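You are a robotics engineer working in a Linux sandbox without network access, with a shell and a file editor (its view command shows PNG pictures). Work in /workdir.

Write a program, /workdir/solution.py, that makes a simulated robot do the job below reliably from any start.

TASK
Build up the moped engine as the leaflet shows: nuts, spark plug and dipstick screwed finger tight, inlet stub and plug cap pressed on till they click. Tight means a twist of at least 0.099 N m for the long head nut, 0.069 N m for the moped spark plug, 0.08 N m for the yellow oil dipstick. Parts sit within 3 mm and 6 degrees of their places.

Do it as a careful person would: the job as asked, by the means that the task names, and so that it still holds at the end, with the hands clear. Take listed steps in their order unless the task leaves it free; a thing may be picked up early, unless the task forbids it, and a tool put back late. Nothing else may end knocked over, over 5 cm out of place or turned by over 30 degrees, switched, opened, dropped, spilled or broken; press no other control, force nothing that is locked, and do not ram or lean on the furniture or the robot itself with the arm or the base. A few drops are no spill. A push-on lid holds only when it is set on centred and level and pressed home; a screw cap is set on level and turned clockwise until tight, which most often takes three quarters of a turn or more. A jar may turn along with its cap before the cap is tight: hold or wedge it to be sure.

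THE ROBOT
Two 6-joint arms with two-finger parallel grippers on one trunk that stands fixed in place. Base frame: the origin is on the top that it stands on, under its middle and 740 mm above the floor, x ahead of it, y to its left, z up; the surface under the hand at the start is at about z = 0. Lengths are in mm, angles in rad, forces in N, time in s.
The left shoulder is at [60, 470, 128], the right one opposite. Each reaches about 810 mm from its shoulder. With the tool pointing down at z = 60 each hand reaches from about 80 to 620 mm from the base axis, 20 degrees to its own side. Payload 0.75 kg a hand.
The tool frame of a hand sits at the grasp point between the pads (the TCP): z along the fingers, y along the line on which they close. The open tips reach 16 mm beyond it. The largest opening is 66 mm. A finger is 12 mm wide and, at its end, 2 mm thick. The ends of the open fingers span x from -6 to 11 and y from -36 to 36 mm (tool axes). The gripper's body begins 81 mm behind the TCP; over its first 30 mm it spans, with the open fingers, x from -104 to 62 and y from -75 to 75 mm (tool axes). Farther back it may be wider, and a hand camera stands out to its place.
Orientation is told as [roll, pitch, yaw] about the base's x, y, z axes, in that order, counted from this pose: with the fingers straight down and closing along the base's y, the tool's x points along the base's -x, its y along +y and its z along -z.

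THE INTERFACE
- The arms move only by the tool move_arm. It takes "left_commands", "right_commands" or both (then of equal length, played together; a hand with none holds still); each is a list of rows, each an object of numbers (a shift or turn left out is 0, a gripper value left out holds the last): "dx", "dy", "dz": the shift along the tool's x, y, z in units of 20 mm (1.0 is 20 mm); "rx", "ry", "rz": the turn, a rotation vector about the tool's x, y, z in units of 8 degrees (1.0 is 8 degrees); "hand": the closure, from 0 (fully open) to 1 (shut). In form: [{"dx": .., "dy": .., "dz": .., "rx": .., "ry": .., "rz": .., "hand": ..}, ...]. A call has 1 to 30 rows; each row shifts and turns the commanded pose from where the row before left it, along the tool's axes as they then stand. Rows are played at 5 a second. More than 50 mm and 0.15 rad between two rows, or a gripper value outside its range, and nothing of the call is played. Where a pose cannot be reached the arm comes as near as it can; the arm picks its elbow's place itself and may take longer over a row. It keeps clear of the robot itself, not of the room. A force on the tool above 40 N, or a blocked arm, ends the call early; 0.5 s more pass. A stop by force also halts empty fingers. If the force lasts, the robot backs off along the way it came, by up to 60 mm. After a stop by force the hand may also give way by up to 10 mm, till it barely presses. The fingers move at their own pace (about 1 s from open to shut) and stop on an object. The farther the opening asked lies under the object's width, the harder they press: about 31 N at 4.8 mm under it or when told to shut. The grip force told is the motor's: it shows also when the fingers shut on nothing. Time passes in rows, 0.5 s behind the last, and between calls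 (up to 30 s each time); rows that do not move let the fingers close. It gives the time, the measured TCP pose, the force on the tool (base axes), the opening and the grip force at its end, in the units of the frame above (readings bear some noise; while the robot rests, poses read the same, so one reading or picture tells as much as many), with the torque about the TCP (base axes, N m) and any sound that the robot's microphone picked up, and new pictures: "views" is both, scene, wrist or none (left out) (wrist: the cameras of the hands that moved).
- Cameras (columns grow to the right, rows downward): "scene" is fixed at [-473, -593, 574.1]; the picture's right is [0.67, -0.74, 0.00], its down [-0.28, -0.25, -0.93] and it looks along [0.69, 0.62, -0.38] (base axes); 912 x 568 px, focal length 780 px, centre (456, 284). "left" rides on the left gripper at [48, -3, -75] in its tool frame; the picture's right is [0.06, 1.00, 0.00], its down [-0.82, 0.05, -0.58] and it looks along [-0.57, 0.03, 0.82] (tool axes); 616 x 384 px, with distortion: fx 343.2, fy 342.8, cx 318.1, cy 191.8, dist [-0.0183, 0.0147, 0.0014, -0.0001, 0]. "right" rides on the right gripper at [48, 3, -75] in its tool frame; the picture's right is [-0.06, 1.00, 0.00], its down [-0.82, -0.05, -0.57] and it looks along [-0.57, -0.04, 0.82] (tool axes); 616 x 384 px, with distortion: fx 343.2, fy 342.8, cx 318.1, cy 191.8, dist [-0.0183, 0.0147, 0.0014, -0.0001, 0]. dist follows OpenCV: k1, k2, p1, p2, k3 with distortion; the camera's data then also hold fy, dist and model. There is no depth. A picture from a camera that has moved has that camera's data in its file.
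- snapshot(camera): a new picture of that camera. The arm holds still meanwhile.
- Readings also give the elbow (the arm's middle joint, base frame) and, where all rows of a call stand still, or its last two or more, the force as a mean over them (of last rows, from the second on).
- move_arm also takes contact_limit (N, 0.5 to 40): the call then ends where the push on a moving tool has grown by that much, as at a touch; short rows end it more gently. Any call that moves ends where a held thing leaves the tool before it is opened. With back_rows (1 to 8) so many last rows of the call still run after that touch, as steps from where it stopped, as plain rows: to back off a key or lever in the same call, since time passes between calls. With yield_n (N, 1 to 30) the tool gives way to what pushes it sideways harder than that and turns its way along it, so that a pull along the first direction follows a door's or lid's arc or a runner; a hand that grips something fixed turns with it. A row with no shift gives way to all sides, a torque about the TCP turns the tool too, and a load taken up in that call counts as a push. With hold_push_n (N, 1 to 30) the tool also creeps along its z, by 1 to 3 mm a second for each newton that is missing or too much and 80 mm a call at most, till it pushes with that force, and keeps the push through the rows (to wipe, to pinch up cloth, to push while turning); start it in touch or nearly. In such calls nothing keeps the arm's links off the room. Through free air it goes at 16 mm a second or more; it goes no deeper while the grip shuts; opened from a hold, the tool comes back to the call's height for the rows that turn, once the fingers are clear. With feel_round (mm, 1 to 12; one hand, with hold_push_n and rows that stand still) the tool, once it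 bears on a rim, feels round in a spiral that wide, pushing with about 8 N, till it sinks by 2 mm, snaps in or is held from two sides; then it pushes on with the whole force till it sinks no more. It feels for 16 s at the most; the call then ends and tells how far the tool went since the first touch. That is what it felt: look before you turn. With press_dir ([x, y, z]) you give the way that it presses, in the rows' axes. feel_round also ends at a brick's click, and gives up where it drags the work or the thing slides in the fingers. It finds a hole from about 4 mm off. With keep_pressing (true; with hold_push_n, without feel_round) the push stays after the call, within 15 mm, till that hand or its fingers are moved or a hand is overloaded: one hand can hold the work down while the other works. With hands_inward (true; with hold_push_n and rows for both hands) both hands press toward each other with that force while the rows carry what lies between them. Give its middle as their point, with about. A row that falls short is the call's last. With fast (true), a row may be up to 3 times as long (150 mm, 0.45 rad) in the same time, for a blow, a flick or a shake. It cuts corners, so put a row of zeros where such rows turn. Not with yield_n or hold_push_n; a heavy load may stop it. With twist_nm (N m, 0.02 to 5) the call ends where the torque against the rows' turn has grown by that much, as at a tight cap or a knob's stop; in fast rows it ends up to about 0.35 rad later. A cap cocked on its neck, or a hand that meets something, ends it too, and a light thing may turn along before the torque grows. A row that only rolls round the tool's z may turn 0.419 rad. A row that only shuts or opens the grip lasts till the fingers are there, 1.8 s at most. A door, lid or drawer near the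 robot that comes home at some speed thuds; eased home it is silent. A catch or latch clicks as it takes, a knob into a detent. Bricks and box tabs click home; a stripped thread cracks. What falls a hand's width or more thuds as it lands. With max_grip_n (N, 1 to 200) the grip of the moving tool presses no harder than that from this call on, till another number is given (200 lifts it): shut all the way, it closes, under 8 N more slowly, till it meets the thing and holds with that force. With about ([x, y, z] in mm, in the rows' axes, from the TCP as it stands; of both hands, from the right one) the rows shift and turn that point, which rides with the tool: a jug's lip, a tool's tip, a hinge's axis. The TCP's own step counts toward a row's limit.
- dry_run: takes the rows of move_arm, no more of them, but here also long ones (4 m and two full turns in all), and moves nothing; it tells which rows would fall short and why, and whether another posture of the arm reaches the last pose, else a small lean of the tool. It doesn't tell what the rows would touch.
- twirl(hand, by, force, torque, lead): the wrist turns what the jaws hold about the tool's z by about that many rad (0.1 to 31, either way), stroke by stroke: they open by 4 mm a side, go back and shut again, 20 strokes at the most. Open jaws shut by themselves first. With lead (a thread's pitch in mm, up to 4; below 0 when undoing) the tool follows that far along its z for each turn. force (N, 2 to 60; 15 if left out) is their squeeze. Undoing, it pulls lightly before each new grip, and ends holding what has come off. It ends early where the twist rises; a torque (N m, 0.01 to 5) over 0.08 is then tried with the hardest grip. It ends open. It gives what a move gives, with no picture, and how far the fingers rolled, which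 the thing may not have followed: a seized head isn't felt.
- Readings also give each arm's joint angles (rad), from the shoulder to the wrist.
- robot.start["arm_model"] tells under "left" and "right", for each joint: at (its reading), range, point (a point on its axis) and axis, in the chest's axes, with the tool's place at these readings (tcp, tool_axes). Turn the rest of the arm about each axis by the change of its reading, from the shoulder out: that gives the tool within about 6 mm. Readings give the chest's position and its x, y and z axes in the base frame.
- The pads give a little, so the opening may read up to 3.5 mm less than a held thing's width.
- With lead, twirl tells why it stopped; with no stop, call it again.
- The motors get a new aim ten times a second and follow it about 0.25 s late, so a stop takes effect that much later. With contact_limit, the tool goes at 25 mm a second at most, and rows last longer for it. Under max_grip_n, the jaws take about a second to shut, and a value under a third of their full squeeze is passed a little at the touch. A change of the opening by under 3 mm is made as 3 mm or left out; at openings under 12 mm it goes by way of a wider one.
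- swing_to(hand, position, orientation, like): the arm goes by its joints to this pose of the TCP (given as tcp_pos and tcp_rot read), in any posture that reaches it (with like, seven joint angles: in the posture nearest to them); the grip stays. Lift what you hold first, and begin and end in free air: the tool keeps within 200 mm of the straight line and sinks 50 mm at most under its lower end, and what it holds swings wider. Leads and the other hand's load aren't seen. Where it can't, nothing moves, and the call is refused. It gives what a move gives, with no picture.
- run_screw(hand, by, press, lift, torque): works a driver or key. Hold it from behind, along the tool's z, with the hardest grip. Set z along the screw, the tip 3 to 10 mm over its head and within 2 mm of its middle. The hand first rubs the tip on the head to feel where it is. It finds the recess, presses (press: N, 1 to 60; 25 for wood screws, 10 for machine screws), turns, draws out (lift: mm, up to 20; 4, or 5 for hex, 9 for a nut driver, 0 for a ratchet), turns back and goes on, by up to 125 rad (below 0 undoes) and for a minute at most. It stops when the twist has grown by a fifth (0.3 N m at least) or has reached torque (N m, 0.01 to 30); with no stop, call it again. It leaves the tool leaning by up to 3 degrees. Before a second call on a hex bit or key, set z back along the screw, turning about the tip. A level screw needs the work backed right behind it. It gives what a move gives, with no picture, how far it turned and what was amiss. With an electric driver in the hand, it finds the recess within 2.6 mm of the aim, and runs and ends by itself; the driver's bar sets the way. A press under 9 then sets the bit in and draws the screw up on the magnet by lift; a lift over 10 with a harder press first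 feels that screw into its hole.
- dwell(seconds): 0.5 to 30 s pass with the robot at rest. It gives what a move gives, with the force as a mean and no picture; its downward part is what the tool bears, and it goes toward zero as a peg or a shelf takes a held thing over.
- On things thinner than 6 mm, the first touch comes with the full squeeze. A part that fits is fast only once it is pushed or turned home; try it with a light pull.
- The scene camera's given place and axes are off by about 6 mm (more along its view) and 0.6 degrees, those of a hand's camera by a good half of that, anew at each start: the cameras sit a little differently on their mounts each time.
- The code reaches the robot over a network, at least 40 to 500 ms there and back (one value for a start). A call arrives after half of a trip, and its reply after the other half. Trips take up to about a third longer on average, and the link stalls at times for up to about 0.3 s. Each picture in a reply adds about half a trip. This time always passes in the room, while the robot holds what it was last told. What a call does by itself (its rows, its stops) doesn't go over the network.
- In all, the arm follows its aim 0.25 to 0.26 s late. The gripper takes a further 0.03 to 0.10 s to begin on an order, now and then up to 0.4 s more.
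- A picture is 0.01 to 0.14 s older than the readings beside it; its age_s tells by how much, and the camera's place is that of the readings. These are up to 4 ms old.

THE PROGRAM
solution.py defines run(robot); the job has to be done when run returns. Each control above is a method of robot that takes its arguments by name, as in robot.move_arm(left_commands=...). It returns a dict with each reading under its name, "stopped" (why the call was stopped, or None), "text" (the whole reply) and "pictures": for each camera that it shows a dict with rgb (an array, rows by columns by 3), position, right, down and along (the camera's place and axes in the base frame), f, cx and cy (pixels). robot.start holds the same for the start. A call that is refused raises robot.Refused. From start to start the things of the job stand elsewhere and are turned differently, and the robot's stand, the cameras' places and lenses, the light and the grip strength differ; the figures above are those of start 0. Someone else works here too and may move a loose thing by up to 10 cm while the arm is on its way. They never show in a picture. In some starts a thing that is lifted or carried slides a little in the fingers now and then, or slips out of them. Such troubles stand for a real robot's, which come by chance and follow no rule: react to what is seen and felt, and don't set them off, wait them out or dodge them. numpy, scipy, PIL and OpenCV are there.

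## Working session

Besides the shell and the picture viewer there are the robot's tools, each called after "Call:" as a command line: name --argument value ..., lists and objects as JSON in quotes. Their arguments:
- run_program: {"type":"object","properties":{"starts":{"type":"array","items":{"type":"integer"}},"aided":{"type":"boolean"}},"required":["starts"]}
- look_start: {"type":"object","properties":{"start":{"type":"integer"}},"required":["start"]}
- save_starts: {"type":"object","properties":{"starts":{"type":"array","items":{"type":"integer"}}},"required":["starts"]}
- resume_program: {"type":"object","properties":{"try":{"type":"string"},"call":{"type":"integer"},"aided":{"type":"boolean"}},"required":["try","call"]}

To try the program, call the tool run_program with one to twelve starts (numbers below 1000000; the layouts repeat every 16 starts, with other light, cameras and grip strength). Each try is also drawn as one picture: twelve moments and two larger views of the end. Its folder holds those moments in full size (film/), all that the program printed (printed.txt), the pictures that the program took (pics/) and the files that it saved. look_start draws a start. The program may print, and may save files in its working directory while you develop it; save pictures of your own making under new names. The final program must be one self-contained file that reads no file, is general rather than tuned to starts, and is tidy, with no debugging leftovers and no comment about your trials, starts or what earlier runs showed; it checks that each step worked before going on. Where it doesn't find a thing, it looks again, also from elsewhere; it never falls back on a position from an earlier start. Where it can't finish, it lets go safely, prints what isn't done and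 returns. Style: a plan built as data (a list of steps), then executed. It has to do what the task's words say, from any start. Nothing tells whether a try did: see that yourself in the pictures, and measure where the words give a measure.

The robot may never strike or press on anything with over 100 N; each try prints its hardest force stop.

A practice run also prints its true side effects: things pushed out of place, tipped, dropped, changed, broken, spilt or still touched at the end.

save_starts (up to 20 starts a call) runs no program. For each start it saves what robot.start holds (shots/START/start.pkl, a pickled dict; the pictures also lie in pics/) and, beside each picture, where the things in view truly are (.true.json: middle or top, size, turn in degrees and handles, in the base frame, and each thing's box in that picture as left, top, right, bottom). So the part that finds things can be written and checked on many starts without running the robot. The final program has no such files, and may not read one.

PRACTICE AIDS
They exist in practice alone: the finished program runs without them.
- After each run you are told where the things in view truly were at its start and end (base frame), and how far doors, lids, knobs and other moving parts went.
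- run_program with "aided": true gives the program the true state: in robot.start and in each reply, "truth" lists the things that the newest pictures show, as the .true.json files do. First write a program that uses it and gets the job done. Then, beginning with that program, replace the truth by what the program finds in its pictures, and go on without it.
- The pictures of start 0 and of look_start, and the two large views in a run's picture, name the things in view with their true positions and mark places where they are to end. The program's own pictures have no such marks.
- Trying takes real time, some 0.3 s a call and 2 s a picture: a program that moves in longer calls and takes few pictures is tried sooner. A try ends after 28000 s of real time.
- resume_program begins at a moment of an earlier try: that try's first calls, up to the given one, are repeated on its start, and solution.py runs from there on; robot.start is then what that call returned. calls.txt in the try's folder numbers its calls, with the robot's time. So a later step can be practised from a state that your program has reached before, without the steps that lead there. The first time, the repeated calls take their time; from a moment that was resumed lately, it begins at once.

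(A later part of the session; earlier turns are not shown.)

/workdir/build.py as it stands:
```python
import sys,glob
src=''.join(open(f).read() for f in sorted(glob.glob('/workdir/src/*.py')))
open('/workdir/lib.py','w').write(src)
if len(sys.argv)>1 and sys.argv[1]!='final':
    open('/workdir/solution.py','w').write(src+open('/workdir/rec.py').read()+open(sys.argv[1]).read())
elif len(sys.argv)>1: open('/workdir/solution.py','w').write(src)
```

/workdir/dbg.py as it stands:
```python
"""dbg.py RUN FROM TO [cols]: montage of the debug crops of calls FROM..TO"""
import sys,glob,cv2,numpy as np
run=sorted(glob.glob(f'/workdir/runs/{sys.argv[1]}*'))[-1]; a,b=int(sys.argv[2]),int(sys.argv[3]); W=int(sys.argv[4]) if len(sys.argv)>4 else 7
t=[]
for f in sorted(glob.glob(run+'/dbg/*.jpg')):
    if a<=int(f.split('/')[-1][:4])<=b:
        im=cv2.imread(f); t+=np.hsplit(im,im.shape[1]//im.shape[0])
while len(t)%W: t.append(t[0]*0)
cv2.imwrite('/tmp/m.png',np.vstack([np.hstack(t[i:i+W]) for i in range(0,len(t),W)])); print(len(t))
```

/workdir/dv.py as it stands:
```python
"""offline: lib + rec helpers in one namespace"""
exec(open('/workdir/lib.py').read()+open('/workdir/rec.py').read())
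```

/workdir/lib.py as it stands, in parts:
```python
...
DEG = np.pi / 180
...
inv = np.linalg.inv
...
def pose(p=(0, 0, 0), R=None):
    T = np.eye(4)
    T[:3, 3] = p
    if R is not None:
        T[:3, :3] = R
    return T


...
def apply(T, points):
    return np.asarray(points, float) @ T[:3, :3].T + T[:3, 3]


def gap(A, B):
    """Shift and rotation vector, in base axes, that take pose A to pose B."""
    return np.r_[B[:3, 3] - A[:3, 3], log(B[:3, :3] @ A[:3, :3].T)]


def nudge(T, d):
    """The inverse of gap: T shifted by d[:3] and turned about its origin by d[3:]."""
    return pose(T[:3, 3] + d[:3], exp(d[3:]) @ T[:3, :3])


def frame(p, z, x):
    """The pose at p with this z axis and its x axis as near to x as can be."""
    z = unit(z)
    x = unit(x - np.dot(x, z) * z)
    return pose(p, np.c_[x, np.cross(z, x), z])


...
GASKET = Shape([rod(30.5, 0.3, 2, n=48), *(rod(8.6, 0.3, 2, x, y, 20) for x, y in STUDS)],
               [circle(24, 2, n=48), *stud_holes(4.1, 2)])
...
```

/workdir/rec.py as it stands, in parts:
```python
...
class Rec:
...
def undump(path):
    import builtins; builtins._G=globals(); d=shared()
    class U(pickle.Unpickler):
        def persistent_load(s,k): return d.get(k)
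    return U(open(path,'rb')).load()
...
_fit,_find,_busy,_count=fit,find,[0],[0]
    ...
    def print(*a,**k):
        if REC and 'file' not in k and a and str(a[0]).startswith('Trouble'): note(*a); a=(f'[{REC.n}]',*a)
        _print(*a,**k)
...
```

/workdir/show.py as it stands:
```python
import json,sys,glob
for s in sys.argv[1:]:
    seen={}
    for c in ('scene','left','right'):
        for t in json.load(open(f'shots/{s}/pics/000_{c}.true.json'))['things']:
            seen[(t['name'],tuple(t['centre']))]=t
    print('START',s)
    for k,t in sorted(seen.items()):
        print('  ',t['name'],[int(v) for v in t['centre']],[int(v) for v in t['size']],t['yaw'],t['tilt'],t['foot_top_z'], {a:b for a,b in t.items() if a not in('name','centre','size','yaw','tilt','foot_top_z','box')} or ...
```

```bash
cd /workdir && for r in runs/033_* runs/035_* runs/036_*; do echo "== $r: calls $(grep -c move_arm $r/log.txt)"; grep -n "left the tool" $r/log.txt | cut -c1-150; grep -o "Trouble: .*" $r/printed.txt | sort | uniq -c; done
```

```text
== runs/033_start0: calls 712
      1 Trouble: the dipstick slipped out of the fingers.
      6 Trouble: the washer is not to be found.
      1 Trouble: the washer is not where it was.
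      1 Trouble: the washer sits askew in the fingers.
== runs/033_start1: calls 1253
      1 Trouble: the head nut sits askew in the fingers.
      7 Trouble: the washer sits askew in the fingers.
== runs/033_start2: calls 1460
      3 Trouble: a pose is out of reach.
      1 Trouble: the fingers missed the head nut.
      1 Trouble: the left hand finds no clear way.
      1 Trouble: the right arm was stopped in row 3 (right hand): the force on the tool passed its limit at 45 N (the readings are from after the stop); the commanded pose is now the measured one.
      1 Trouble: the right arm was stopped in row 6 (right hand): the force on the tool passed its limit at 61 N (the readings are from after the stop); the commanded pose is now the measured one.
     12 Trouble: the washer sits askew in the fingers.
== runs/033_start3: calls 481
380:259 730.2 move_arm left 9 {'views': 'none'} [297.6, 107.0, 190.7] [-1.3, 0.0, -1.9] [-0.02, -0.08, 0.15] 57.6 7.2 stopped in row 8 (left hand): th
      1 Trouble: the barrel is not where it was.
      7 Trouble: the copper head gasket is not to be found.
      1 Trouble: the copper head gasket slipped out of the fingers.
== runs/033_start4: calls 1273
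      1 Trouble: the inlet stub does not sit on its seat.
      9 Trouble: the washer sits askew in the fingers.
== runs/033_start5: calls 1079
      1 Trouble: the fingers missed the dipstick.
      1 Trouble: the fingers missed the plug cap.
      1 Trouble: the washer sits askew in the fingers.
== runs/033_start6: calls 1006
== runs/033_start7: calls 1130
      2 Trouble: a pose is out of reach.
      1 Trouble: the fingers missed the head nut.
      1 Trouble: the head nut does not go in.
      5 Trouble: the head nut sits askew in the fingers.
      1 Trouble: the right arm was stopped in row 13 (right hand): the arm was blocked (hand on something outside); the commanded pose is now the measured one.
      1 Trouble: the right arm was stopped in row 17 (right hand): the force on the tool passed its limit at 50 N (the readings are from after the stop); the commanded pose is now the measured one.
      4 Trouble: the right hand finds no clear way.
      5 Trouble: the washer sits askew in the fingers.
== runs/035_start10: calls 128
      1 Trouble: the left arm was stopped in row 2 (left hand): the force on the tool passed its limit at 40 N (the readings are from after the stop); the commanded pose is now the measured one.
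== runs/035_start11: calls 1128
      1 Trouble: the dipstick is not where it was.
      1 Trouble: the inlet stub is not fast.
      1 Trouble: the washer sits askew in the fingers.
== runs/035_start12: calls 122
     15 Trouble: there is no room to put a part down.
== runs/035_start13: calls 257
      6 Trouble: the green base gasket cannot be brought to its seat.
      1 Trouble: the green base gasket does not go in.
== runs/035_start14: calls 314
      6 Trouble: the green base gasket cannot be brought to its seat.
      1 Trouble: the green base gasket does not go in.
      7 Trouble: the left hand finds no clear way.
== runs/035_start15: calls 259
      6 Trouble: the green base gasket cannot be brought to its seat.
      1 Trouble: the green base gasket does not go in.
== runs/035_start8: calls 334
493:387 949.3 move_arm left 8 {'views': 'none'} [306.4, 101.1, 180.8] [-1.2, 1.8, -8.5] [-0.02, 0.09, 0.04] 56.8 5.3 stopped in row 5 (left hand): the
      2 Trouble: no hand can get at the green base gasket.
      1 Trouble: the fingers missed the dipstick.
      2 Trouble: the green base gasket cannot be brought to its seat.
      1 Trouble: the green base gasket does not go in.
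      1 Trouble: the green base gasket does not sit on its seat.
      1 Trouble: the green base gasket is not to be found.
      1 Trouble: the green base gasket slipped out of the fingers.
      1 Trouble: the left arm was stopped in row 3 (left hand): the arm was blocked (forearm on something outside); the commanded pose is now the measured one.
== runs/035_start9: calls 192
      7 Trouble: the fingers missed the reed block.
== runs/036_start13: calls 214
320:325 903.2 move_arm left 26 {'views': 'wrist'} [271.7, 259.7, 186.9] [-1.5, 2.2, -1.8] [-0.03, -0.03, 0.04] 26.4 0.2 stopped in row 10 (left hand):
== runs/036_start14: calls 161
== runs/036_start15: calls 51
== runs/036_start6: calls 56
== runs/036_start7: calls 146
== runs/036_start8: calls 185
283:268 699.0 move_arm left 30 {'views': 'none'} [292.8, 101.8, 290.8] [-0.2, 0.6, -1.7] [-0.03, 0.03, 0.03] 0.0 25.4 stopped in row 5 (left hand): th
```

```bash
cd /workdir && ls runs/036_start13 runs/036_start13/film; cat runs/036_start*/printed.txt | cut -c1-600; python3 show.py 8
```

```text
runs/036_start13:
calls.txt
ck
dbg
film
film.png
log.pkl
log.txt
pics
printed.txt
solution.py

runs/036_start13/film:
00_0s.png
01_27s.png
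02_53s.png
03_98s.png
04_161s.png
05_207s.png
06_264s.png
07_335s.png
08_424s.png
09_591s.png
10_741s.png
11_907s.png

 green base gasket 18: w 61.1 15.7 NO 1, NO 1, NO 1, | w 61.1 16.2 NO 0, NO 1, ok 0, | 
 copper head gasket 18: w 61.1 15.7 ok 1, | w 61.1 16.0 GAVE UP the copper head gasket slipped out of the fingers

 green base gasket 200: w 60.8 27.1 ok 0, ok 0, NO 0, | w 60.8 27.2 ok 0, ok 0, ok 0, | 
 copper head gasket 200: w 60.8 26.6 ok 3, | w 60.8 27.2 ok 1, | 
 green base gasket 12: w 61.5 9.9 ok 0, GAVE UP the green base gasket cannot be brought to its seat

 green base gasket 12: w 61.4 11.6 ok 1, ok 2, GAVE UP the green base gasket cannot be brought to its seat

 green base gasket 18: w 61.0 15.7 ok 0, ok 3, | w 61.0 16.0 ok 0, ok 1, ok 0, | 
 copper head gasket 18: w 61.0 15.9 ok 3, | w 61.2 15.3 ok 0, ok 0, ok 0, | 
 green base gasket 200: w 60.8 33.1 ok 0, ok 1, ok 0, | w 60.8 33.6 ok 2, ok 0, NO 16, | 
 copper head gasket 200: w 60.8 33.2 ok 1, ok 0, | w 60.8 32.8 ok 3, ok 1, GAVE UP the copper head gasket slipped out of the fingers
START 8
   black inlet stub [170, -207, 16] [36, 36, 32] 175.0 0 [0.0, 32.0] 
   copper head gasket [336, 459, 25] [73, 71, 2] -71.0 0 [24.0, 26.0] 
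   cylinder barrel [209, 246, 35] [112, 92, 70] 122.0 0 [0.0, 70.0] 
   cylinder head [367, 277, 18] [92, 92, 36] -96.0 0 [0.0, 36.0] 
   green base gasket [232, 424, 25] [73, 71, 2] -71.0 0 [24.0, 26.0] 
   long head nut [44, -222, 7] [13, 15, 27] 144.0 90 [0.0, 13.0] 
   long head nut [263, -234, 19] [13, 15, 27] -100.0 90 [12.0, 25.0] 
   long head nut [405, -15, 7] [13, 15, 27] -118.0 90 [0.0, 13.0] 
   long head nut [456, -385, 7] [13, 15, 27] 36.0 90 [0.0, 13.0] 
   moped spark plug [381, -240, 64] [24, 21, 67] -90.0 0 [30.0, 97.0] 
   reed valve block [387, 41, 23] [36, 42, 45] -62.0 0 [0.0, 45.0] 
   thick head washer [225, -272, 22] [17, 17, 3] -90.0 0 [20.0, 23.0] 
   thick head washer [225, -232, 22] [17, 17, 3] -90.0 0 [20.0, 23.0] 
   thick head washer [225, -192, 22] [17, 17, 3] -90.0 0 [20.0, 23.0] 
   thick head washer [225, -152, 22] [17, 17, 3] -90.0 0 [20.0, 23.0] 
   yellow oil dipstick [393, -65, 14] [28, 28, 48] -172.0 90 [0.0, 28.0] 
```

```bash
cd /workdir && python3 build.py >/dev/null; cat > an47.py <<'E'
from dv import *
import glob
for run in sys.argv[1:]:
  for R in sorted(glob.glob(f'runs/{run}*')):
    prev=None; print('==',R)
    for p in sorted(glob.glob(R+'/dbg/*.pkl')):
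        d=undump(p)
        if len(d)!=3: continue
        shape,before,views=d
        if shape.radius<40: continue
        name='gasket' if shape is GASKET or len(shape.solids)==5 else 'barrel' if len(shape.solids)==3 else 'head'
        ax=frame(Z,Y,before[:3,2])[:3,[1,2,0]]; piv=apply(inv(before),Z*12+X*3.3)
        T0,q0,_=_fit(shape,before,views,(1.5,.8,.4,.008,.012,.02),5.,axes=ax,pivot=piv)
        best=max((_fit(shape,nudge(before@pose(piv),np.r_[x,0,0,0,t*DEG,s*DEG])@pose(-piv),views,(2,.8,2,.02,.06,.05),5.,axes=ax,pivot=piv) for x in (0,) for t in (0,-5,5) for s in (0,4,-4,8,-8)),key=lambda r:r[1])
        g=gap(before@pose(piv),best[0]@pose(piv))
        if best[1]>q0+0.04: print(os.path.basename(p),name,f'{q0:.2f} {best[1]:.2f}',g[:3].round(1),(g[3:]/DEG).round(1))
E
OMP_NUM_THREADS=1 timeout 550 python3 an47.py 036_start13 036_start8 035_start8 033_start3 033_start0 2>&1 | tail -80
```

```text
== runs/036_start13
Traceback (most recent call last):
  File "/workdir/an47.py", line 13, in <module>
    T0,q0,_=_fit(shape,before,views,(1.5,.8,.4,.008,.012,.02),5.,axes=ax,pivot=piv)
            ^^^^
NameError: name '_fit' is not defined. Did you mean: 'fit'?
```

```bash
cd /workdir && sed -i 's/_fit(/fit(/g' an47.py && OMP_NUM_THREADS=1 timeout 550 python3 an47.py 036_start13 036_start8 035_start8 033_start3 033_start0 2>&1 | tail -80
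```

```text
== runs/036_start13
0047_004.pkl gasket 0.40 0.58 [-0.3  0.1  0.8] [1.1 0.1 5.4]
0057_006.pkl gasket 0.40 0.58 [-0.2  0.3  0.1] [1.  0.8 7.2]
0058_007.pkl gasket 0.40 0.58 [-0.1  0.2 -0.2] [1.1 0.8 7.1]
0065_009.pkl gasket 0.41 0.57 [-0.2  0.2 -0.7] [1.1 0.5 7.5]
0066_010.pkl gasket 0.42 0.58 [-0.1  0.2 -0.1] [1.3 0.4 7.1]
0072_012.pkl gasket 0.40 0.57 [-0.1  0.2 -0.1] [1.2 0.6 7.1]
0081_014.pkl gasket 0.41 0.58 [-0.1  0.3 -1. ] [0.7 0.5 7.4]
0082_015.pkl gasket 0.40 0.57 [ 0.   0.2 -0.7] [0.8 0.8 7.3]
0089_017.pkl gasket 0.36 0.58 [ 0.   0.3 -1.8] [0.8 0.7 8. ]
0096_019.pkl gasket 0.38 0.59 [ 0.4  0.3 -1.8] [0.7 0.9 7.8]
0108_022.pkl gasket 0.38 0.58 [ 0.4  0.1 -1.7] [0.8 1.1 7.1]
0118_024.pkl gasket 0.32 0.58 [ 0.4  0.4 -2.7] [0.8 0.2 8.3]
0122_025.pkl gasket 0.33 0.58 [ 0.7 -0.2 -2.9] [1.  1.1 9. ]
0122_026.pkl gasket 0.23 0.30 [ 2.2 -0.1 -2.4] [0.3 6.5 8.4]
0125_028.pkl gasket 0.32 0.57 [ 0.7 -0.2 -2.9] [1.2 0.1 9.2]
0129_029.pkl gasket 0.31 0.57 [ 0.6 -0.3 -3.1] [ 1.3 -0.2  8.9]
0132_032.pkl gasket 0.30 0.58 [ 0.6 -0.2 -3.3] [1.  0.3 9.2]
0136_033.pkl gasket 0.30 0.58 [ 0.8 -0.3 -3.4] [1.  0.6 8.9]
0139_036.pkl gasket 0.30 0.58 [ 0.8 -0.3 -3.3] [1.  0.4 9. ]
0143_037.pkl gasket 0.29 0.58 [ 0.7 -0.2 -3.4] [ 1.2 -0.5  9.2]
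0148_040.pkl gasket 0.28 0.60 [ 0.7 -0.2 -3.5] [ 1.2 -0.4  9.3]
0173_045.pkl gasket 0.41 0.58 [0.  0.1 0.8] [-0.5 -0.1  5.5]
0182_047.pkl gasket 0.41 0.57 [-0.   0.1 -0.4] [1.  0.6 7.4]
0183_048.pkl gasket 0.39 0.57 [-0.1  0.2 -1.1] [1.  0.6 7.7]
0184_049.pkl gasket 0.39 0.58 [-0.   0.1 -0.8] [0.8 0.6 7.3]
0191_051.pkl gasket 0.42 0.59 [ 0.1  0.1 -0.8] [1.1 0.9 7.7]
0197_053.pkl gasket 0.40 0.58 [ 0.   0.1 -0.5] [0.9 0.8 7.3]
0206_055.pkl gasket 0.38 0.58 [ 0.   0.2 -1.5] [0.7 0.7 7.8]
0213_057.pkl gasket 0.36 0.57 [ 0.2  0.1 -1.9] [0.7 0.4 7.5]
0220_059.pkl gasket 0.32 0.57 [ 0.5 -0.1 -3.1] [0.6 0.4 9.2]
0224_060.pkl gasket 0.32 0.57 [ 0.7 -0.3 -3. ] [0.9 1.1 9.1]
0224_061.pkl gasket 0.19 0.26 [-0.3  0.  -0.6] [-0.1 10.5  7.7]
0227_063.pkl gasket 0.31 0.57 [ 0.7 -0.3 -3. ] [1.  1.  9.3]
0239_065.pkl gasket 0.31 0.57 [ 0.8 -0.4 -3.2] [1.1 0.5 9.1]
0248_067.pkl gasket 0.31 0.57 [ 0.6 -0.3 -3.5] [0.4 0.5 9.5]
0256_069.pkl gasket 0.29 0.57 [ 0.8 -0.3 -3.7] [0.4 0.5 9.2]
0265_070.pkl gasket 0.22 0.41 [ 0.6 -0.2 -4. ] [-0.1 -0.7 -4.8]
0292_076.pkl gasket 0.33 0.55 [-0.1 -0.1 -0.5] [ 0.4  6.3 -0.1]
0299_078.pkl gasket 0.25 0.34 [-0.8 -0.  -1.5] [0.1 7.3 0.3]
0303_079.pkl gasket 0.24 0.29 [-0.3 -0.1 -0.4] [0.  1.2 4.7]
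== runs/036_start8
0075_016.pkl gasket 0.41 0.61 [ 0.  -0.1 -0.1] [-0.1  0.1  6.2]
0114_027.pkl gasket 0.31 0.50 [ 0.1 -0.  -0.3] [ 0.   5.7 -0. ]
0121_029.pkl gasket 0.30 0.54 [ 0.9 -0.5 -0.6] [ 0.3  6.  -0.8]
0125_030.pkl gasket 0.29 0.54 [ 1.  -0.4 -0.1] [ 0.5  6.6 -0.5]
0125_031.pkl gasket 0.16 0.21 [-1.2  1.2  1.9] [ 0.6  2.7 -4.1]
0133_034.pkl gasket 0.22 0.54 [0.9 0.1 0.2] [ 1.3  6.6 10.6]
0142_035.pkl gasket 0.36 0.58 [ 0.7  0.3 -0.4] [ 0.9  1.  11.3]
0149_037.pkl gasket 0.35 0.58 [ 0.   0.3 -0.6] [ 1.1  0.3 11.7]
0156_039.pkl gasket 0.22 0.37 [-0.5 -0.1  0.1] [  0.1 -11.9   4.7]
0160_040.pkl gasket 0.23 0.37 [-0.6  0.1 -0.6] [  0.2 -10.5   6.4]
0172_046.pkl gasket 0.30 0.38 [ 0.   0.4 -0.8] [0.6 1.6 7.3]
0176_047.pkl gasket 0.32 0.38 [ 0.1  0.4 -0.8] [0.6 1.8 6.5]
0212_058.pkl gasket 0.33 0.57 [0.1 0.  0.1] [0.  5.8 0. ]
0238_064.pkl gasket 0.39 0.53 [ 0.4 -0.1  0.8] [2.6 4.3 0.8]
0245_066.pkl gasket 0.53 0.57 [0.1 0.2 0.3] [2.3 2.5 0.3]
0251_068.pkl gasket 0.53 0.58 [0.2 0.1 0.3] [2.6 1.9 0.4]
0260_070.pkl gasket 0.24 0.54 [0.1 0.2 0.5] [ 2.8 11.3  0.7]
0264_071.pkl gasket 0.27 0.35 [ 1.2 -0.4 -2.3] [1.4 6.7 0.9]
== runs/035_start8
0321_073.pkl gasket 0.31 0.58 [-0.4 -0.   0.5] [0.8 0.2 4.4]
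0330_075.pkl gasket 0.34 0.58 [-0.5  0.  -2.1] [0.6 0.7 7.2]
0338_077.pkl gasket 0.21 0.57 [ 0.6 -0.3 -5. ] [0.4 0.3 7.2]
0342_078.pkl gasket 0.16 0.54 [-0.6 -0.4 -5. ] [ 0.3 -0.9  4.3]
0353_083.pkl gasket 0.20 0.30 [-1.4  0.4 -1.8] [ 1.2 10.5  8.1]
0360_085.pkl gasket 0.22 0.31 [-0.6  0.3 -2.1] [-0.2 10.3  7.7]
0364_086.pkl gasket 0.22 0.31 [-0.5  0.2 -2.2] [-0.2 10.3  7.5]
== runs/033_start3
0207_065.pkl gasket 0.33 0.52 [ 0.2  0.  -0. ] [ 0.1  5.9 -0.1]
0255_085.pkl gasket 0.28 0.33 [-0.2  0.2 -2.1] [-0.4  8.7 -0.1]
0257_086.pkl gasket 0.29 0.36 [ 1.2 -0.2 -3.6] [0.1 5.3 0.6]
== runs/033_start0
```

```bash
cd /workdir && cat sub.py an43.py lg.py && python3 an43.py 33 2>&1 | tail -60
```

```text
def sub(path,a,b):
    s=open(path).read(); assert s.count(a)==1,(path,s.count(a),a); open(path,'w').write(s.replace(a,b))
def cut(path,a,b,new):
    s=open(path).read(); i=s.index(a); j=s.index(b,i+1) if b else len(s); open(path,'w').write(s[:i]+new+s[j:])
import glob,re,collections,sys
S=collections.defaultdict(list)
for p in sorted(glob.glob('runs/03[2-9]_*/log.txt')+glob.glob('runs/0[4-9]*_*/log.txt')):
    if len(sys.argv)>1 and p.split('/')[1][:3]<sys.argv[1]: continue
    kind=None; on=False
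    for l in open(p):
        if 'checkpoint' in l and 'brought' in l: kind=l.split('brought ')[1].strip(); on=False
        if 'fit line_up' in l: on=True; n=0; act=None
        m=re.match(r'\d+ \S+ move_arm (\w+) (\d+) \{(.*?)\}',l)
        if on and m and "'wrist'" in m[3]:
            if act is None: act=m[1]; hover=True; n=0
            elif m[1]==act: n+=1
        if on and ('# entered' in l or 'enter TROUBLE' in l):
            S[kind].append(str(n)+('' if 'entered' in l else 'x' if 'go in' in l else 'a')); on=False
for k,v in S.items(): print(k,' '.join(v))
"""lg.py RUN FROM TO [n]: compact log lines (n: notes only)"""
import sys,glob,re
run=sorted(glob.glob(f'/workdir/runs/{sys.argv[1]}*'))[-1]; a,b=int(sys.argv[2]),int(sys.argv[3]); n=0
for l in open(run+'/log.txt'):
    l=l.rstrip()
    if l[:1].isdigit(): n=int(l.split()[0])
    if not a<=n<=b or 'checkpoint' in l: continue
    if l[:1].isdigit():
        if len(sys.argv)>4 and 'stopped' not in l and 'heard' not in l: continue
        l=re.sub(r'stops so far: \d+, the hardest at \d+ N','',l); l=re.sub(r'^(\d+) [\d.]+ move_arm ',r'\1 ',l)
        l=l.replace("{'views': 'none'}",'').replace("{'views': 'wrist'}",'V').replace("{'views': 'none', 'max_grip_n': ",'G').replace("{'views': 'none', 'twist_nm': ",'T').replace('left','L').replace('right','R').replace(', ',' ')
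        l=re.sub(r'\(the readings.*','',l); l=re.sub(r'(\d\.\d\d\d)\d+',r'\1',l)
    else: l=(f'{n}' if len(sys.argv)>4 else '')+re.sub(r'\[ +','[',re.sub(r' +',' ',l.replace('np.float64','')))
    print(l[:170])
```

```bash
cd /workdir && python3 an43.py 033 2>&1 | tail -60; cat runs/033_start2/ck/list.txt | grep -n washer | head -30
```

```text
reed block 1 1 1 1 1 1 1 1 1 1 1 1 1 1
inlet stub 1 1 3 2 1 2 1 1 1 2 1 1 1 2
dipstick 2 1 1 1 1 1 1 1 1 1 1 1 1 1
green base gasket 1 1 1 1 1 1 1 1 1 1x 1x 1x 2x 1 3x 3x 3x 3x 3x 1 1 1 3x 1 1 1 1 1 1 1 1 1 1 1 1 2 1 2 1 3x
barrel 1 1 1 1 1 1 1 1 1
copper head gasket 1 1 1 1 1 1 1 1 1 1 1 1 1 1 1 1 1 1 1 1
cylinder head 1 1 1 1 1 1 1 1
washer 1 1 0a 1 0a 0a 0a 1 0a 0a 0a 0a 1 2 1 0a 0a 0a 1 0a 1a 1a 1 0a 0a 1a 0a 0a 1a 1 1 0a 0a 0a 1 0a 0a 0a 1 0a 0a 0a 1 1 1 1 0a 1 1 2 1 2 1 2 1 0a 0a 0a 0a 0a 1 1 2 1 1 0a 1
head nut 1 3 0a 1 1 1 1 1 1 1 1 1 1 1 1 1 1 2 2 3 1 3x 0a 0a 0a 0a 0a 1 1 1 1 1 1 1
spark plug 1 2 1 1 1 1
plug cap 1 2 1 1 1 1
16:302 brought washer
17:329 brought washer
18:354 brought washer
19:379 brought washer
20:397 mounted washer
21:421 brought washer
22:445 brought washer
23:475 brought washer
24:506 brought washer
25:524 mounted washer
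26:546 brought washer
27:576 brought washer
28:605 brought washer
29:639 brought washer
30:664 brought washer
31:688 brought washer
32:717 brought washer
33:735 mounted washer
34:757 brought washer
35:772 mounted washer
```

```bash
cd /workdir && python3 lg.py 033_start2 530 735 n | grep -v look_for | cut -c1-150 | head -120
```

```text
533 # held moved [-0.4 0.3 0.2] [-0.1 0.3 -0. ] off plan [-1. 0.3 -0.8] [-0.1 0.1 -0. ] q0.65
534 # held moved [-0.1 0. -0. ] [0. 0. 0.] off plan [-1. 0.4 -0.8] [-0. 0.1 -0. ] q0.61
537 # pick washer [140. 36. 6.] ((-2.0), 'left', 'z', -3, 'd', 4, 'open', 29, 'tilt', 0) 0.0s
540 # sight washer 2 33.53287759199674 True [140. 36. 6.] -> [141.8 33.7 1.5] axis [0. 0. 1.]
540 # pick washer [142. 34. 1.] ((-2.0), 'left', 'z', -3, 'd', 4, 'open', 29, 'tilt', 0) 0.0s
546 # held moved [-1.2 0.8 0.1] [0.1 0.2 -0. ] off plan [1.3 0.8 3.1] [0.1 0.8 -0. ] q0.63
549 # fit line_up moved [0.1 -1.4 -0.2] [0. 0. 0.] q0.56 n241
550 # held moved [0.1 -0.1 -0.1] [-0. -0.3 0. ] off plan [1.4 0.7 3. ] [0. 0.6 -0. ] q0.60
552 # held moved [0.3 0.6 4.7] [0.1 -17.7 0. ] off plan [1.7 1.4 7.7] [0.1 -17.2 0. ] q0.26
553 # witness [219, 218] sees [0.3 0.3 4.7] [0.1 -17.7 0. ] off plan [1.6 1.1 7.7] [0.1 -17.1 0. ] q0.66 ADOPTED
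553 # enter TROUBLE the washer sits askew in the fingers
553 # Trouble: the washer sits askew in the fingers.
554 # held moved [0.2 0.2 0.1] [0. -0. -0.] off plan [1.9 1.6 7.8] [0.1 -17.2 0. ] q0.24
557 # witness [218, 218] sees [-0.2 -0.1 -0.3] [0. 0.8 0. ] off plan [1.7 1.5 7.4] [0.1 -16.4 0. ] q0.65
558 # held moved [0.4 0.1 0.2] [-0. 0. 0.] off plan [2.3 1.7 7.9] [0.1 -17.1 0. ] q0.22
560 # held moved [-0.2 -0.7 -4.5] [-0.1 29.2 0. ] off plan [2.1 1. 3.4] [0.1 12. 0. ] q0.43
562 # witness [272, 219] sees [2. -0.4 -4.7] [-0.1 29. -0. ] off plan [4.3 1.3 3.3] [0.1 11.9 0. ] q0.48 ADOPTED
565 # pick washer [138. -27. 1.] ((-2.0), 'left', 'z', -3, 'd', 4, 'open', 29, 'tilt', 0) 0.0s
567 # sight washer 2 33.53287759199674 True [138. -27. 1.] -> [138.9 -26.3 1.5] axis [0. 0. 1.]
567 # pick washer [139. -26. 1.] ((-2.0), 'left', 'z', -3, 'd', 4, 'open', 29, 'tilt', 0) 0.0s
576 # held moved [-1. 0.6 0.1] [0. 0. -0.] off plan [0.8 0.6 3.1] [0. 0.3 -0. ] q0.66
579 # fit line_up moved [0.3 -1.1 -0.4] [-0. -0. -0.] q0.54 n204
580 # held moved [0.1 0.2 -0.1] [0. -0.2 0. ] off plan [0.9 0.8 2.9] [0.1 0.1 -0. ] q0.63
582 # held moved [-3.1 0.3 4.3] [-0.1 -16.4 -0. ] off plan [-2.2 1.1 7.3] [-0.1 -16.2 -0. ] q0.49
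583 # witness [216, 214] sees [-4.2 0.1 4.1] [-0.1 -16.4 -0. ] off plan [-3.2 0.9 7. ] [-0.1 -16.3 -0. ] q0.63 ADOPTED
583 # enter TROUBLE the washer sits askew in the fingers
583 # Trouble: the washer sits askew in the fingers.
584 # held moved [0.4 -0.2 0.2] [0. 0.1 0. ] off plan [-1.8 0.9 7.4] [-0.1 -16.1 -0. ] q0.51
586 # held moved [4.5 0.2 3.3] [-0.1 -1.8 -0. ] off plan [2.7 1.2 10.8] [-0.1 -17.9 -0. ] q0.26
587 # witness [222, 223] sees [4.3 0.1 3.3] [-0.1 -1.8 -0. ] off plan [2.4 1. 10.7] [-0.1 -17.9 -0. ] q0.61 ADOPTED
588 # held moved [-0. 0.2 -0. ] [0. 0. -0.] off plan [2.6 1.3 10.8] [-0.1 -17.9 -0. ] q0.20
591 # held moved [2.3 -0.3 -4.4] [-0.1 28.1 0. ] off plan [5. 1. 6.3] [-0.2 10.2 0. ] q0.21
593 # witness [219, 220] sees [2. -0.2 -4.4] [-0.1 28.2 -0. ] off plan [4.7 1.1 6.4] [-0.2 10.2 -0. ] q0.36 ADOPTED
596 # pick washer [140. -27. 1.] ((-2.0), 'left', 'z', -3, 'd', 4, 'open', 29, 'tilt', 0) 0.0s
598 # sight washer 2 33.53287759199674 True [140. -27. 1.] -> [138.2 -27. 1.5] axis [0. 0. 1.]
598 # pick washer [138. -27. 1.] ((-2.0), 'left', 'z', -3, 'd', 4, 'open', 29, 'tilt', 0) 0.0s
605 # held moved [-2. 0.6 0. ] [0. 0. -0.] off plan [-0.4 0.6 3. ] [0. 0. -0.] q0.64
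608 # fit line_up moved [-0. -1.4 -0. ] [-0. 0. -0.] q0.55 n188
609 # held moved [0.1 0.1 -0.1] [0. -0.1 0. ] off plan [-0.3 0.7 3. ] [0. -0.1 0. ] q0.65
612 # witness [218, 219] sees [0.7 0.1 -0.8] [-0.1 0.4 0. ] off plan [0.4 0.8 2.2] [-0.1 0.3 0. ] q0.56
614 # held moved [0.8 -0.9 0. ] [-0. 0.1 -0. ] off plan [0.5 -0.2 3. ] [0. -0. -0.] q0.30
616 # held moved [-3. 0.9 0.8] [0. -17.6 -0. ] off plan [-2.5 0.7 3.7] [0. -17.6 -0. ] q0.45
617 # witness [216, 214] sees [-4.1 0.1 0. ] [0. -17.6 0. ] off plan [-3.6 -0.1 3. ] [0. -17.6 -0. ] q0.63 ADOPTED
617 # enter TROUBLE the washer sits askew in the fingers
617 # Trouble: the washer sits askew in the fingers.
619 # held moved [1.3 -0. 0.5] [-0. -0.1 -0. ] off plan [-1.2 0.7 4.2] [-0. -17.6 -0. ] q0.55
621 # held moved [4.1 0. 4.6] [0. -0.8 0. ] off plan [2.9 0.7 8.8] [0. -18.5 -0. ] q0.34
622 # witness [221, 220] sees [3.3 -0.2 4.5] [0. -0.8 0. ] off plan [2.1 0.5 8.7] [0. -18.5 -0. ] q0.71 ADOPTED
623 # held moved [-0.2 0.1 -0.1] [-0. 0. 0.] off plan [2.7 0.8 8.7] [0. -18.5 -0. ] q0.20
626 # held moved [-2.4 -0.1 -5. ] [-0.2 31.3 -0. ] off plan [0.2 0.7 3.8] [-0.1 12.9 -0. ] q0.47
628 # witness [222, 219] sees [-0.2 -0.3 -4.9] [-0.2 31.1 -0. ] off plan [2.5 0.5 3.8] [-0.1 12.7 0. ] q0.57 ADOPTED
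631 # pick washer [139. -27. 1.] ((-2.0), 'left', 'z', -3, 'd', 4, 'open', 29, 'tilt', 0) 0.0s
633 # sight washer 2 33.53287759199674 True [139. -27. 1.] -> [140.9 -26.5 1.5] axis [0. 0. 1.]
633 # pick washer [141. -27. 1.] ((-2.0), 'left', 'z', -3, 'd', 4, 'open', 29, 'tilt', 0) 0.0s
639 # held moved [-0.7 0.6 0.1] [0. -0. 0.] off plan [1. 0.6 3.1] [0. 0.2 0. ] q0.66
642 # fit line_up moved [-0.1 -1.4 -0.1] [-0. -0. 0.] q0.57 n204
643 # held moved [0.1 0.1 -0. ] [0. -0. -0.] off plan [1.1 0.8 3.1] [0. 0.1 -0. ] q0.66
645 # held moved [-2.5 0. 4.3] [0. -17.3 0. ] off plan [-1.5 0.8 7.4] [0.1 -17.1 -0. ] q0.55
646 # witness [219, 214] sees [-4. 0.1 3.8] [0. -17.3 0. ] off plan [-2.9 0.9 6.8] [0.1 -17.2 -0. ] q0.63 ADOPTED
646 # enter TROUBLE the washer sits askew in the fingers
646 # Trouble: the washer sits askew in the fingers.
647 # held moved [0.2 -0.2 -0. ] [-0. -0.1 -0. ] off plan [-1.2 0.6 7.3] [0.1 -17.2 -0. ] q0.57
649 # held moved [-1.9 0.1 4.6] [0. -0.9 0. ] off plan [-3.1 0.7 11.9] [0.1 -18.1 -0. ] q0.44
650 # witness [215, 216] sees [-0.2 0.1 5.3] [0. -0.9 0. ] off plan [-1.4 0.7 12.7] [0.1 -18.1 -0. ] q0.62 ADOPTED
651 # held moved [-0.9 -0.1 -0.3] [0. -0. -0.] off plan [-4. 0.5 11.6] [0.1 -18.2 -0. ] q0.62
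654 # pick washer [139. -25. 1.] ((-2.0), 'left', 'z', -3, 'd', 4, 'open', 29, 'tilt', 0) 0.0s
656 # sight washer 2 33.53287759199674 True [139. -25. 1.] -> [143.1 -22.9 1.5] axis [0. 0. 1.]
656 # pick washer [143. -23. 1.] ((-2.0), 'left', 'z', -3, 'd', 4, 'open', 29, 'tilt', 0) 0.0s
664 # held moved [-1.3 0.7 0.1] [0. 0.2 0. ] off plan [-0.9 0.7 3.1] [0. 0.3 0. ] q0.63
667 # fit line_up moved [-0. -1.4 -0.4] [0. 0. -0.] q0.56 n212
668 # held moved [0.1 -0.1 -0.1] [-0. -0.3 0. ] off plan [-0.8 0.6 3. ] [0. -0. 0.] q0.63
670 # held moved [-2.5 -0. 4.1] [-0.1 -14. -0. ] off plan [-3.4 0.6 7.1] [-0.1 -14. 0. ] q0.58
671 # witness [215, 215] sees [-4.5 -0.3 3.1] [-0.1 -14.1 -0. ] off plan [-5.3 0.3 6.1] [-0.1 -14.1 0. ] q0.56 ADOPTED
671 # enter TROUBLE the washer sits askew in the fingers
671 # Trouble: the washer sits askew in the fingers.
672 # held moved [0.1 -0. 0. ] [-0. 0.1 0. ] off plan [-3.3 0.6 7.2] [-0.1 -13.9 0. ] q0.58
674 # held moved [0.6 0. -0.8] [0. -3.6 0. ] off plan [-2.6 0.6 6.4] [-0.1 -17.5 0. ] q0.59
675 # witness [216, 218] sees [0.2 0.2 -0.5] [0. -3.5 0. ] off plan [-3.1 0.7 6.7] [-0.1 -17.4 0. ] q0.69 ADOPTED
676 # held moved [-0.1 0. 0. ] [-0. -0. -0.] off plan [-2.7 0.6 6.4] [-0.1 -17.5 0. ] q0.58
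679 # pick washer [140. -23. 1.] ((-2.0), 'left', 'z', -3, 'd', 4, 'open', 29, 'tilt', 0) 0.0s
681 # sight washer 2 33.53287759199674 True [140. -23. 1.] -> [141.3 -22. 1.5] axis [0. 0. 1.]
681 # pick washer [141. -22. 1.] ((-2.0), 'left', 'z', -3, 'd', 4, 'open', 29, 'tilt', 0) 0.0s
688 # held moved [-1.5 0.6 0. ] [0. 0. 0.] off plan [-0.5 0.6 3. ] [0. 0. 0.] q0.65
691 # fit line_up moved [0.1 -1.3 -0. ] [0. -0. 0.] q0.54 n202
692 # held moved [0.1 0.1 -0. ] [0. -0.1 -0. ] off plan [-0.4 0.7 3. ] [0. -0. 0.] q0.65
695 # witness [216, 215] sees [0.4 -0.6 -0.7] [-0.1 -0.1 -0. ] off plan [-0.1 0.1 2.3] [-0.1 -0.2 0. ] q0.56
697 # held moved [1.2 -0.6 -0. ] [-0. 0. -0.] off plan [0.7 0.1 3. ] [0. -0. -0.] q0.33
699 # held moved [-3.8 0.4 1.3] [-0. -16.4 0. ] off plan [-3. 0.5 4.3] [0. -16.4 0. ] q0.37
700 # witness [213, 213] sees [-4.7 0. 1.5] [-0. -16.3 -0. ] off plan [-3.9 0.2 4.4] [0. -16.3 -0. ] q0.55 ADOPTED
700 # enter TROUBLE the washer sits askew in the fingers
700 # Trouble: the washer sits askew in the fingers.
702 # held moved [1.6 0.1 0.5] [0. -0. -0.] off plan [-1.5 0.7 4.8] [0. -16.5 -0. ] q0.58
705 # witness [213, 214] sees [0.1 -0. -0.7] [-0.1 0.4 -0. ] off plan [-1.4 0.7 4.1] [-0.1 -16. -0. ] q0.55
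706 # held moved [-0.5 -0.1 -0.3] [0. 0.1 0. ] off plan [-2. 0.6 4.6] [0. -16.4 -0. ] q0.50
709 # pick washer [138. -24. 1.] ((-2.0), 'left', 'z', -3, 'd', 4, 'open', 29, 'tilt', 0) 0.0s
711 # sight washer 2 33.53287759199674 True [138. -24. 1.] -> [140.7 -23.1 1.5] axis [0. 0. 1.]
711 # pick washer [141. -23. 1.] ((-2.0), 'left', 'z', -3, 'd', 4, 'open', 29, 'tilt', 0) 0.0s
717 # held moved [-0.9 0.7 0.1] [0. 0.2 0. ] off plan [-0.2 0.7 3.1] [0. 0.4 0. ] q0.62
720 # fit line_up moved [0.2 -1.3 0. ] [0. 0. -0.] q0.54 n180
721 # held moved [0.2 -0. -0.1] [-0. -0.3 0. ] off plan [0. 0.7 3. ] [0. 0.1 0. ] q0.63
724 # witness [216, 214] sees [1.1 0.1 -0.3] [-0.1 -1.8 -0. ] off plan [1.1 0.8 2.7] [-0.1 -1.7 0. ] q0.57
729 # held moved [-0.2 0. 0.1] [0. 0.2 0. ] off plan [-0.2 0.7 3.1] [0. 0.3 0. ] q0.64
729 # entered [0.8 -0.6 -8.2]
735 # fit best_fit moved [-0.4 -0.1 -0.5] [0. -0.2 0.5] q0.61 n343
735 # fit best_fit moved [-0.4 0. -1.5] [-0.3 0.2 0.6] q0.51 n424
735 # fit best_fit moved [-0.3 -0. -1. ] [-0.3 0.4 -1.2] q0.39 n451
735 # sits True [-0.4 -0.2 -0.5] False
735 # pick washer [225. -296. 21.] ((-3.0), 'right', 'z', -3, 'd', 4, 'open', 29, 'tilt', 1) 0.0s
```

```bash
cd /workdir && python3 dbg.py 033_start2 535 610 2
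```

```text
42
```

```bash
cd /workdir && python3 lg.py 033_start2 546 556 | cut -c1-170; python3 lg.py 033_start2 605 617 | cut -c1-170;  python3 lg.py 033_start2 717 731 | cut -c1-170
```

```text
546 L 7 V [141.6 22.0 44.4] [-0.4 -0.4 -2.3] [-0.04 -0.03 0.05] 15.8 32.0
 # held moved [-1.2 0.8 0.1] [0.1 0.2 -0. ] off plan [1.3 0.8 3.1] [0.1 0.8 -0. ] q0.63
547 L 16 V [262.6 57.3 256.2] [-2.4 4.3 -2.5] [-0.02 -0.03 0.06] 15.8 31.6
548 L 11 V [305.6 55.6 243.1] [-0.4 1.1 -0.6] [0.01 -0.01 0.04] 15.8 31.6
549 L 18 V [222.4 54.9 240.0] [1.6 -4.5 1.8] [0.04 -0.02 -0.05] 15.8 32.2
 # fit line_up moved [0.1 -1.4 -0.2] [0. 0. 0.] q0.56 n241
550 L 11 V [263.7 65.1 231.9] [-1.6 2.8 -0.9] [0.02 -0.01 0.03] 15.8 31.8
 # held moved [0.1 -0.1 -0.1] [-0. -0.3 0. ] off plan [1.4 0.7 3. ] [0. 0.6 -0. ] q0.60
551 R 17 V [203.9 -37.7 248.7] [-0.4 -2.3 -1.2] [-0.05 0.06 -0.05] 26.6 0.1
552 R 26 V [334.6 -34.7 253.8] [1.3 0.3 0.8] [-0.01 0.04 0.02] 26.6 0.2
 # held moved [0.3 0.6 4.7] [0.1 -17.7 0. ] off plan [1.7 1.4 7.7] [0.1 -17.2 0. ] q0.26
553 R 27  [265.1 -398.3 289.8] [1.7 1.0 2.3] [0.0 0.03 0.04] 26.6 0.0
 # witness [219, 218] sees [0.3 0.3 4.7] [0.1 -17.7 0. ] off plan [1.6 1.1 7.7] [0.1 -17.1 0. ] q0.66 ADOPTED
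 # enter TROUBLE the washer sits askew in the fingers
 # Trouble: the washer sits askew in the fingers.
554 snapshot {'camera': 'L'}
 # held moved [0.2 0.2 0.1] [0. -0. -0.] off plan [1.9 1.6 7.8] [0.1 -17.2 0. ] q0.24
555 R 17 V [206.3 -39.1 243.2] [-1.4 -3.8 -1.9] [-0.05 0.0 -0.07] 26.6 0.0
556 R 26 V [336.8 -35.9 249.3] [-1.1 0.0 0.2] [-0.01 0.03 -0.04] 26.6 0.1
605 L 7 V [135.3 -37.6 44.3] [-0.2 0.1 -2.3] [-0.05 0.0 0.0] 14.8 32.0
 # held moved [-2. 0.6 0. ] [0. 0. -0.] off plan [-0.4 0.6 3. ] [0. 0. -0.] q0.64
606 L 16 V [264.4 57.3 256.1] [0.1 0.2 -1.8] [-0.03 -0.01 0.07] 14.8 32.5
607 L 11 V [304.8 58.7 243.7] [-2.7 4.6 -2.4] [-0.01 0.0 0.03] 14.8 31.9
608 L 18 V [222.0 57.1 242.5] [2.8 -4.2 2.0] [0.05 -0.02 -0.04] 14.8 32.0
 # fit line_up moved [-0. -1.4 -0. ] [-0. 0. -0.] q0.55 n188
609 L 11 V [264.1 66.2 233.0] [-3.0 3.4 -1.7] [-0.01 0.01 0.05] 14.8 31.8
 # held moved [0.1 0.1 -0.1] [0. -0.1 0. ] off plan [-0.3 0.7 3. ] [0. -0.1 0. ] q0.65
610 R 30 V [333.1 -36.3 260.2] [-3.3 -3.0 -2.8] [-0.08 0.03 -0.06] 26.6 0.0
611 R 26 V [206.3 -41.2 249.3] [-0.7 -0.4 1.1] [-0.05 -0.01 -0.05] 26.6 0.1
612 R 13  [267.0 -397.3 291.1] [-2.0 -0.4 -1.5] [0.0 -0.01 -0.07] 26.6 0.1
 # witness [218, 219] sees [0.7 0.1 -0.8] [-0.1 0.4 0. ] off plan [0.4 0.8 2.2] [-0.1 0.3 0. ] q0.56
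613 L 3  [265.0 65.9 229.3] [2.2 -4.1 1.4] [0.01 0.0 0.04] 14.8 32.1
614 L 8 V [264.4 65.7 219.6] [1.7 -3.8 1.4] [0.01 0.03 -0.03] 14.8 32.2
 # held moved [0.8 -0.9 0. ] [-0. 0.1 -0. ] off plan [0.5 -0.2 3. ] [0. -0. -0.] q0.30
615 R 30 V [333.6 -35.4 245.3] [-2.8 -3.1 -2.2] [-0.01 0.01 -0.05] 26.6 0.2
616 R 26 V [206.5 -38.2 237.0] [-0.3 1.3 1.3] [-0.1 0.01 0.0] 26.6 0.1
 # held moved [-3. 0.9 0.8] [0. -17.6 -0. ] off plan [-2.5 0.7 3.7] [0. -17.6 -0. ] q0.45
617 R 14  [268.6 -398.1 288.9] [-2.2 -0.4 -2.4] [0.0 -0.01 -0.08] 26.6 0.2
 # witness [216, 214] sees [-4.1 0.1 0. ] [0. -17.6 0. ] off plan [-3.6 -0.1 3. ] [0. -17.6 -0. ] q0.63 ADOPTED
 # enter TROUBLE the washer sits askew in the fingers
 # Trouble: the washer sits askew in the fingers.
717 L 7 V [140.0 -32.9 45.3] [-0.3 -0.1 -2.3] [-0.03 -0.03 0.01] 15.8 31.9
 # held moved [-0.9 0.7 0.1] [0. 0.2 0. ] off plan [-0.2 0.7 3.1] [0. 0.4 0. ] q0.62
718 L 16 V [264.5 56.0 260.0] [0.0 -2.1 0.7] [0.02 0.03 0.09] 15.8 31.8
719 L 11 V [305.7 56.7 239.1] [-1.7 1.8 -0.2] [0.01 0.06 0.0] 15.8 31.8
720 L 20 V [223.6 57.4 242.0] [1.7 -4.2 1.2] [0.02 0.02 -0.04] 15.8 31.9
 # fit line_up moved [0.2 -1.3 0. ] [0. 0. -0.] q0.54 n180
721 L 11 V [264.6 65.9 235.2] [-1.9 3.7 -2.1] [0.0 -0.03 0.08] 15.8 31.7
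 # held moved [0.2 -0. -0.1] [-0. -0.3 0. ] off plan [0. 0.7 3. ] [0. 0.1 0. ] q0.63
722 R 17 V [205.1 -38.7 249.5] [-1.2 -2.8 -0.3] [-0.02 0.07 -0.03] 26.6 0.0
723 R 26 V [336.5 -33.7 251.8] [-0.1 0.0 0.8] [-0.01 0.06 0.0] 26.6 0.0
724 R 27  [266.8 -399.3 291.0] [0.8 -0.2 1.3] [-0.02 -0.02 0.04] 26.6 0.0
 # witness [216, 214] sees [1.1 0.1 -0.3] [-0.1 -1.8 -0. ] off plan [1.1 0.8 2.7] [-0.1 -1.7 0. ] q0.57
725 L 3  [263.8 66.4 229.0] [3.3 -4.9 1.8] [-0.01 0.0 -0.01] 15.8 31.9
726 L 2  [264.3 66.8 229.1] [1.1 -2.3 0.6] [-0.01 0.03 -0.04] 15.8 31.7
727 L 2  [264.9 65.1 229.1] [3.5 -3.5 1.5] [0.06 0.04 -0.01] 15.8 31.6
728 L 2  [264.2 66.7 229.5] [1.1 -3.1 1.2] [-0.01 0.01 -0.04] 15.8 32.2
729 L 7 V [264.5 65.1 217.9] [-1.0 0.3 1.7] [0.07 0.04 0.04] 15.8 32.1
 # held moved [-0.2 0. 0.1] [0. 0.2 0. ] off plan [-0.2 0.7 3.1] [0. 0.3 0. ] q0.64
 # entered [0.8 -0.6 -8.2]
730 L 4  [264.7 65.4 211.4] [2.0 -4.8 1.8] [0.03 0.05 -0.04] 15.8 31.8
731 L 2  [264.6 65.6 211.5] [-1.6 -0.3 -2.1] [-0.06 -0.03 0.0] 15.8 32.0
```

View /tmp/m.png

```text
read_image /tmp/m.png failed: ret.returncode=1, ret.stderr=b'convert: the picture is 480x5040 pixels; each side may be at most 4096\n'
```

```bash
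cd /workdir && python3 dbg.py 033_start2 609 618 2; diff <(sed -n '/^def witness/,/^def check_hold/p' runs/033_start2/solution.py) <(sed -n '/^def witness/,/^def check_hold/p' src/80_hands.py)
```

```text
8
3c3
<     part, helper, pivot = arm.load, arm.other, pose(arm.grip.at)
---
>     part, helper, pivot, grasped = arm.load, arm.other, pose(arm.grip.at), arm.grasped
19,26c19,29
<         stayed = refit()
<         slid = max((refit(*start) for start in product((-4, 0, 4), (-4, 0, 4), (-0.5, -0.25, 0, 0.25, 0.5))),
<                    key=lambda result: (result[1] - 0.2) * np.sqrt(result[2]))
<         T, quality, _ = slid if slid[1] > stayed[1] + 0.05 else stayed
<         if quality > CREDIBLE and differs(arm, inv(tool) @ T, 3.2, 3.5 * DEG):
<             arm.grasped = inv(tool) @ T
<             refit_held(arm, slide=1.2)
<             arm.grasped = arm.held
---
>         stayed = best_fit(part.kind, [refit()], views, screens)
>         starts = product((-4, 0, 4), (-4, 0, 4), (-0.5, -0.25, 0, 0.25, 0.5))
>         slid = best_fit(part.kind, [refit(*start) for start in starts], views, screens)
>         T, merit = slid if slid[1] > stayed[1] + 0.05 else stayed
>         if merit > 0.8 * CREDIBLE and differs(arm, inv(tool) @ T, 3.2, 3.5 * DEG):
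>             before, arm.grasped = arm.match, inv(tool) @ T
>             if refit_held(arm, slide=1.2) > before - 0.04:
>                 arm.grasped = arm.held
>             else:
>                 arm.grasped = grasped
>                 refit_held(arm)
```

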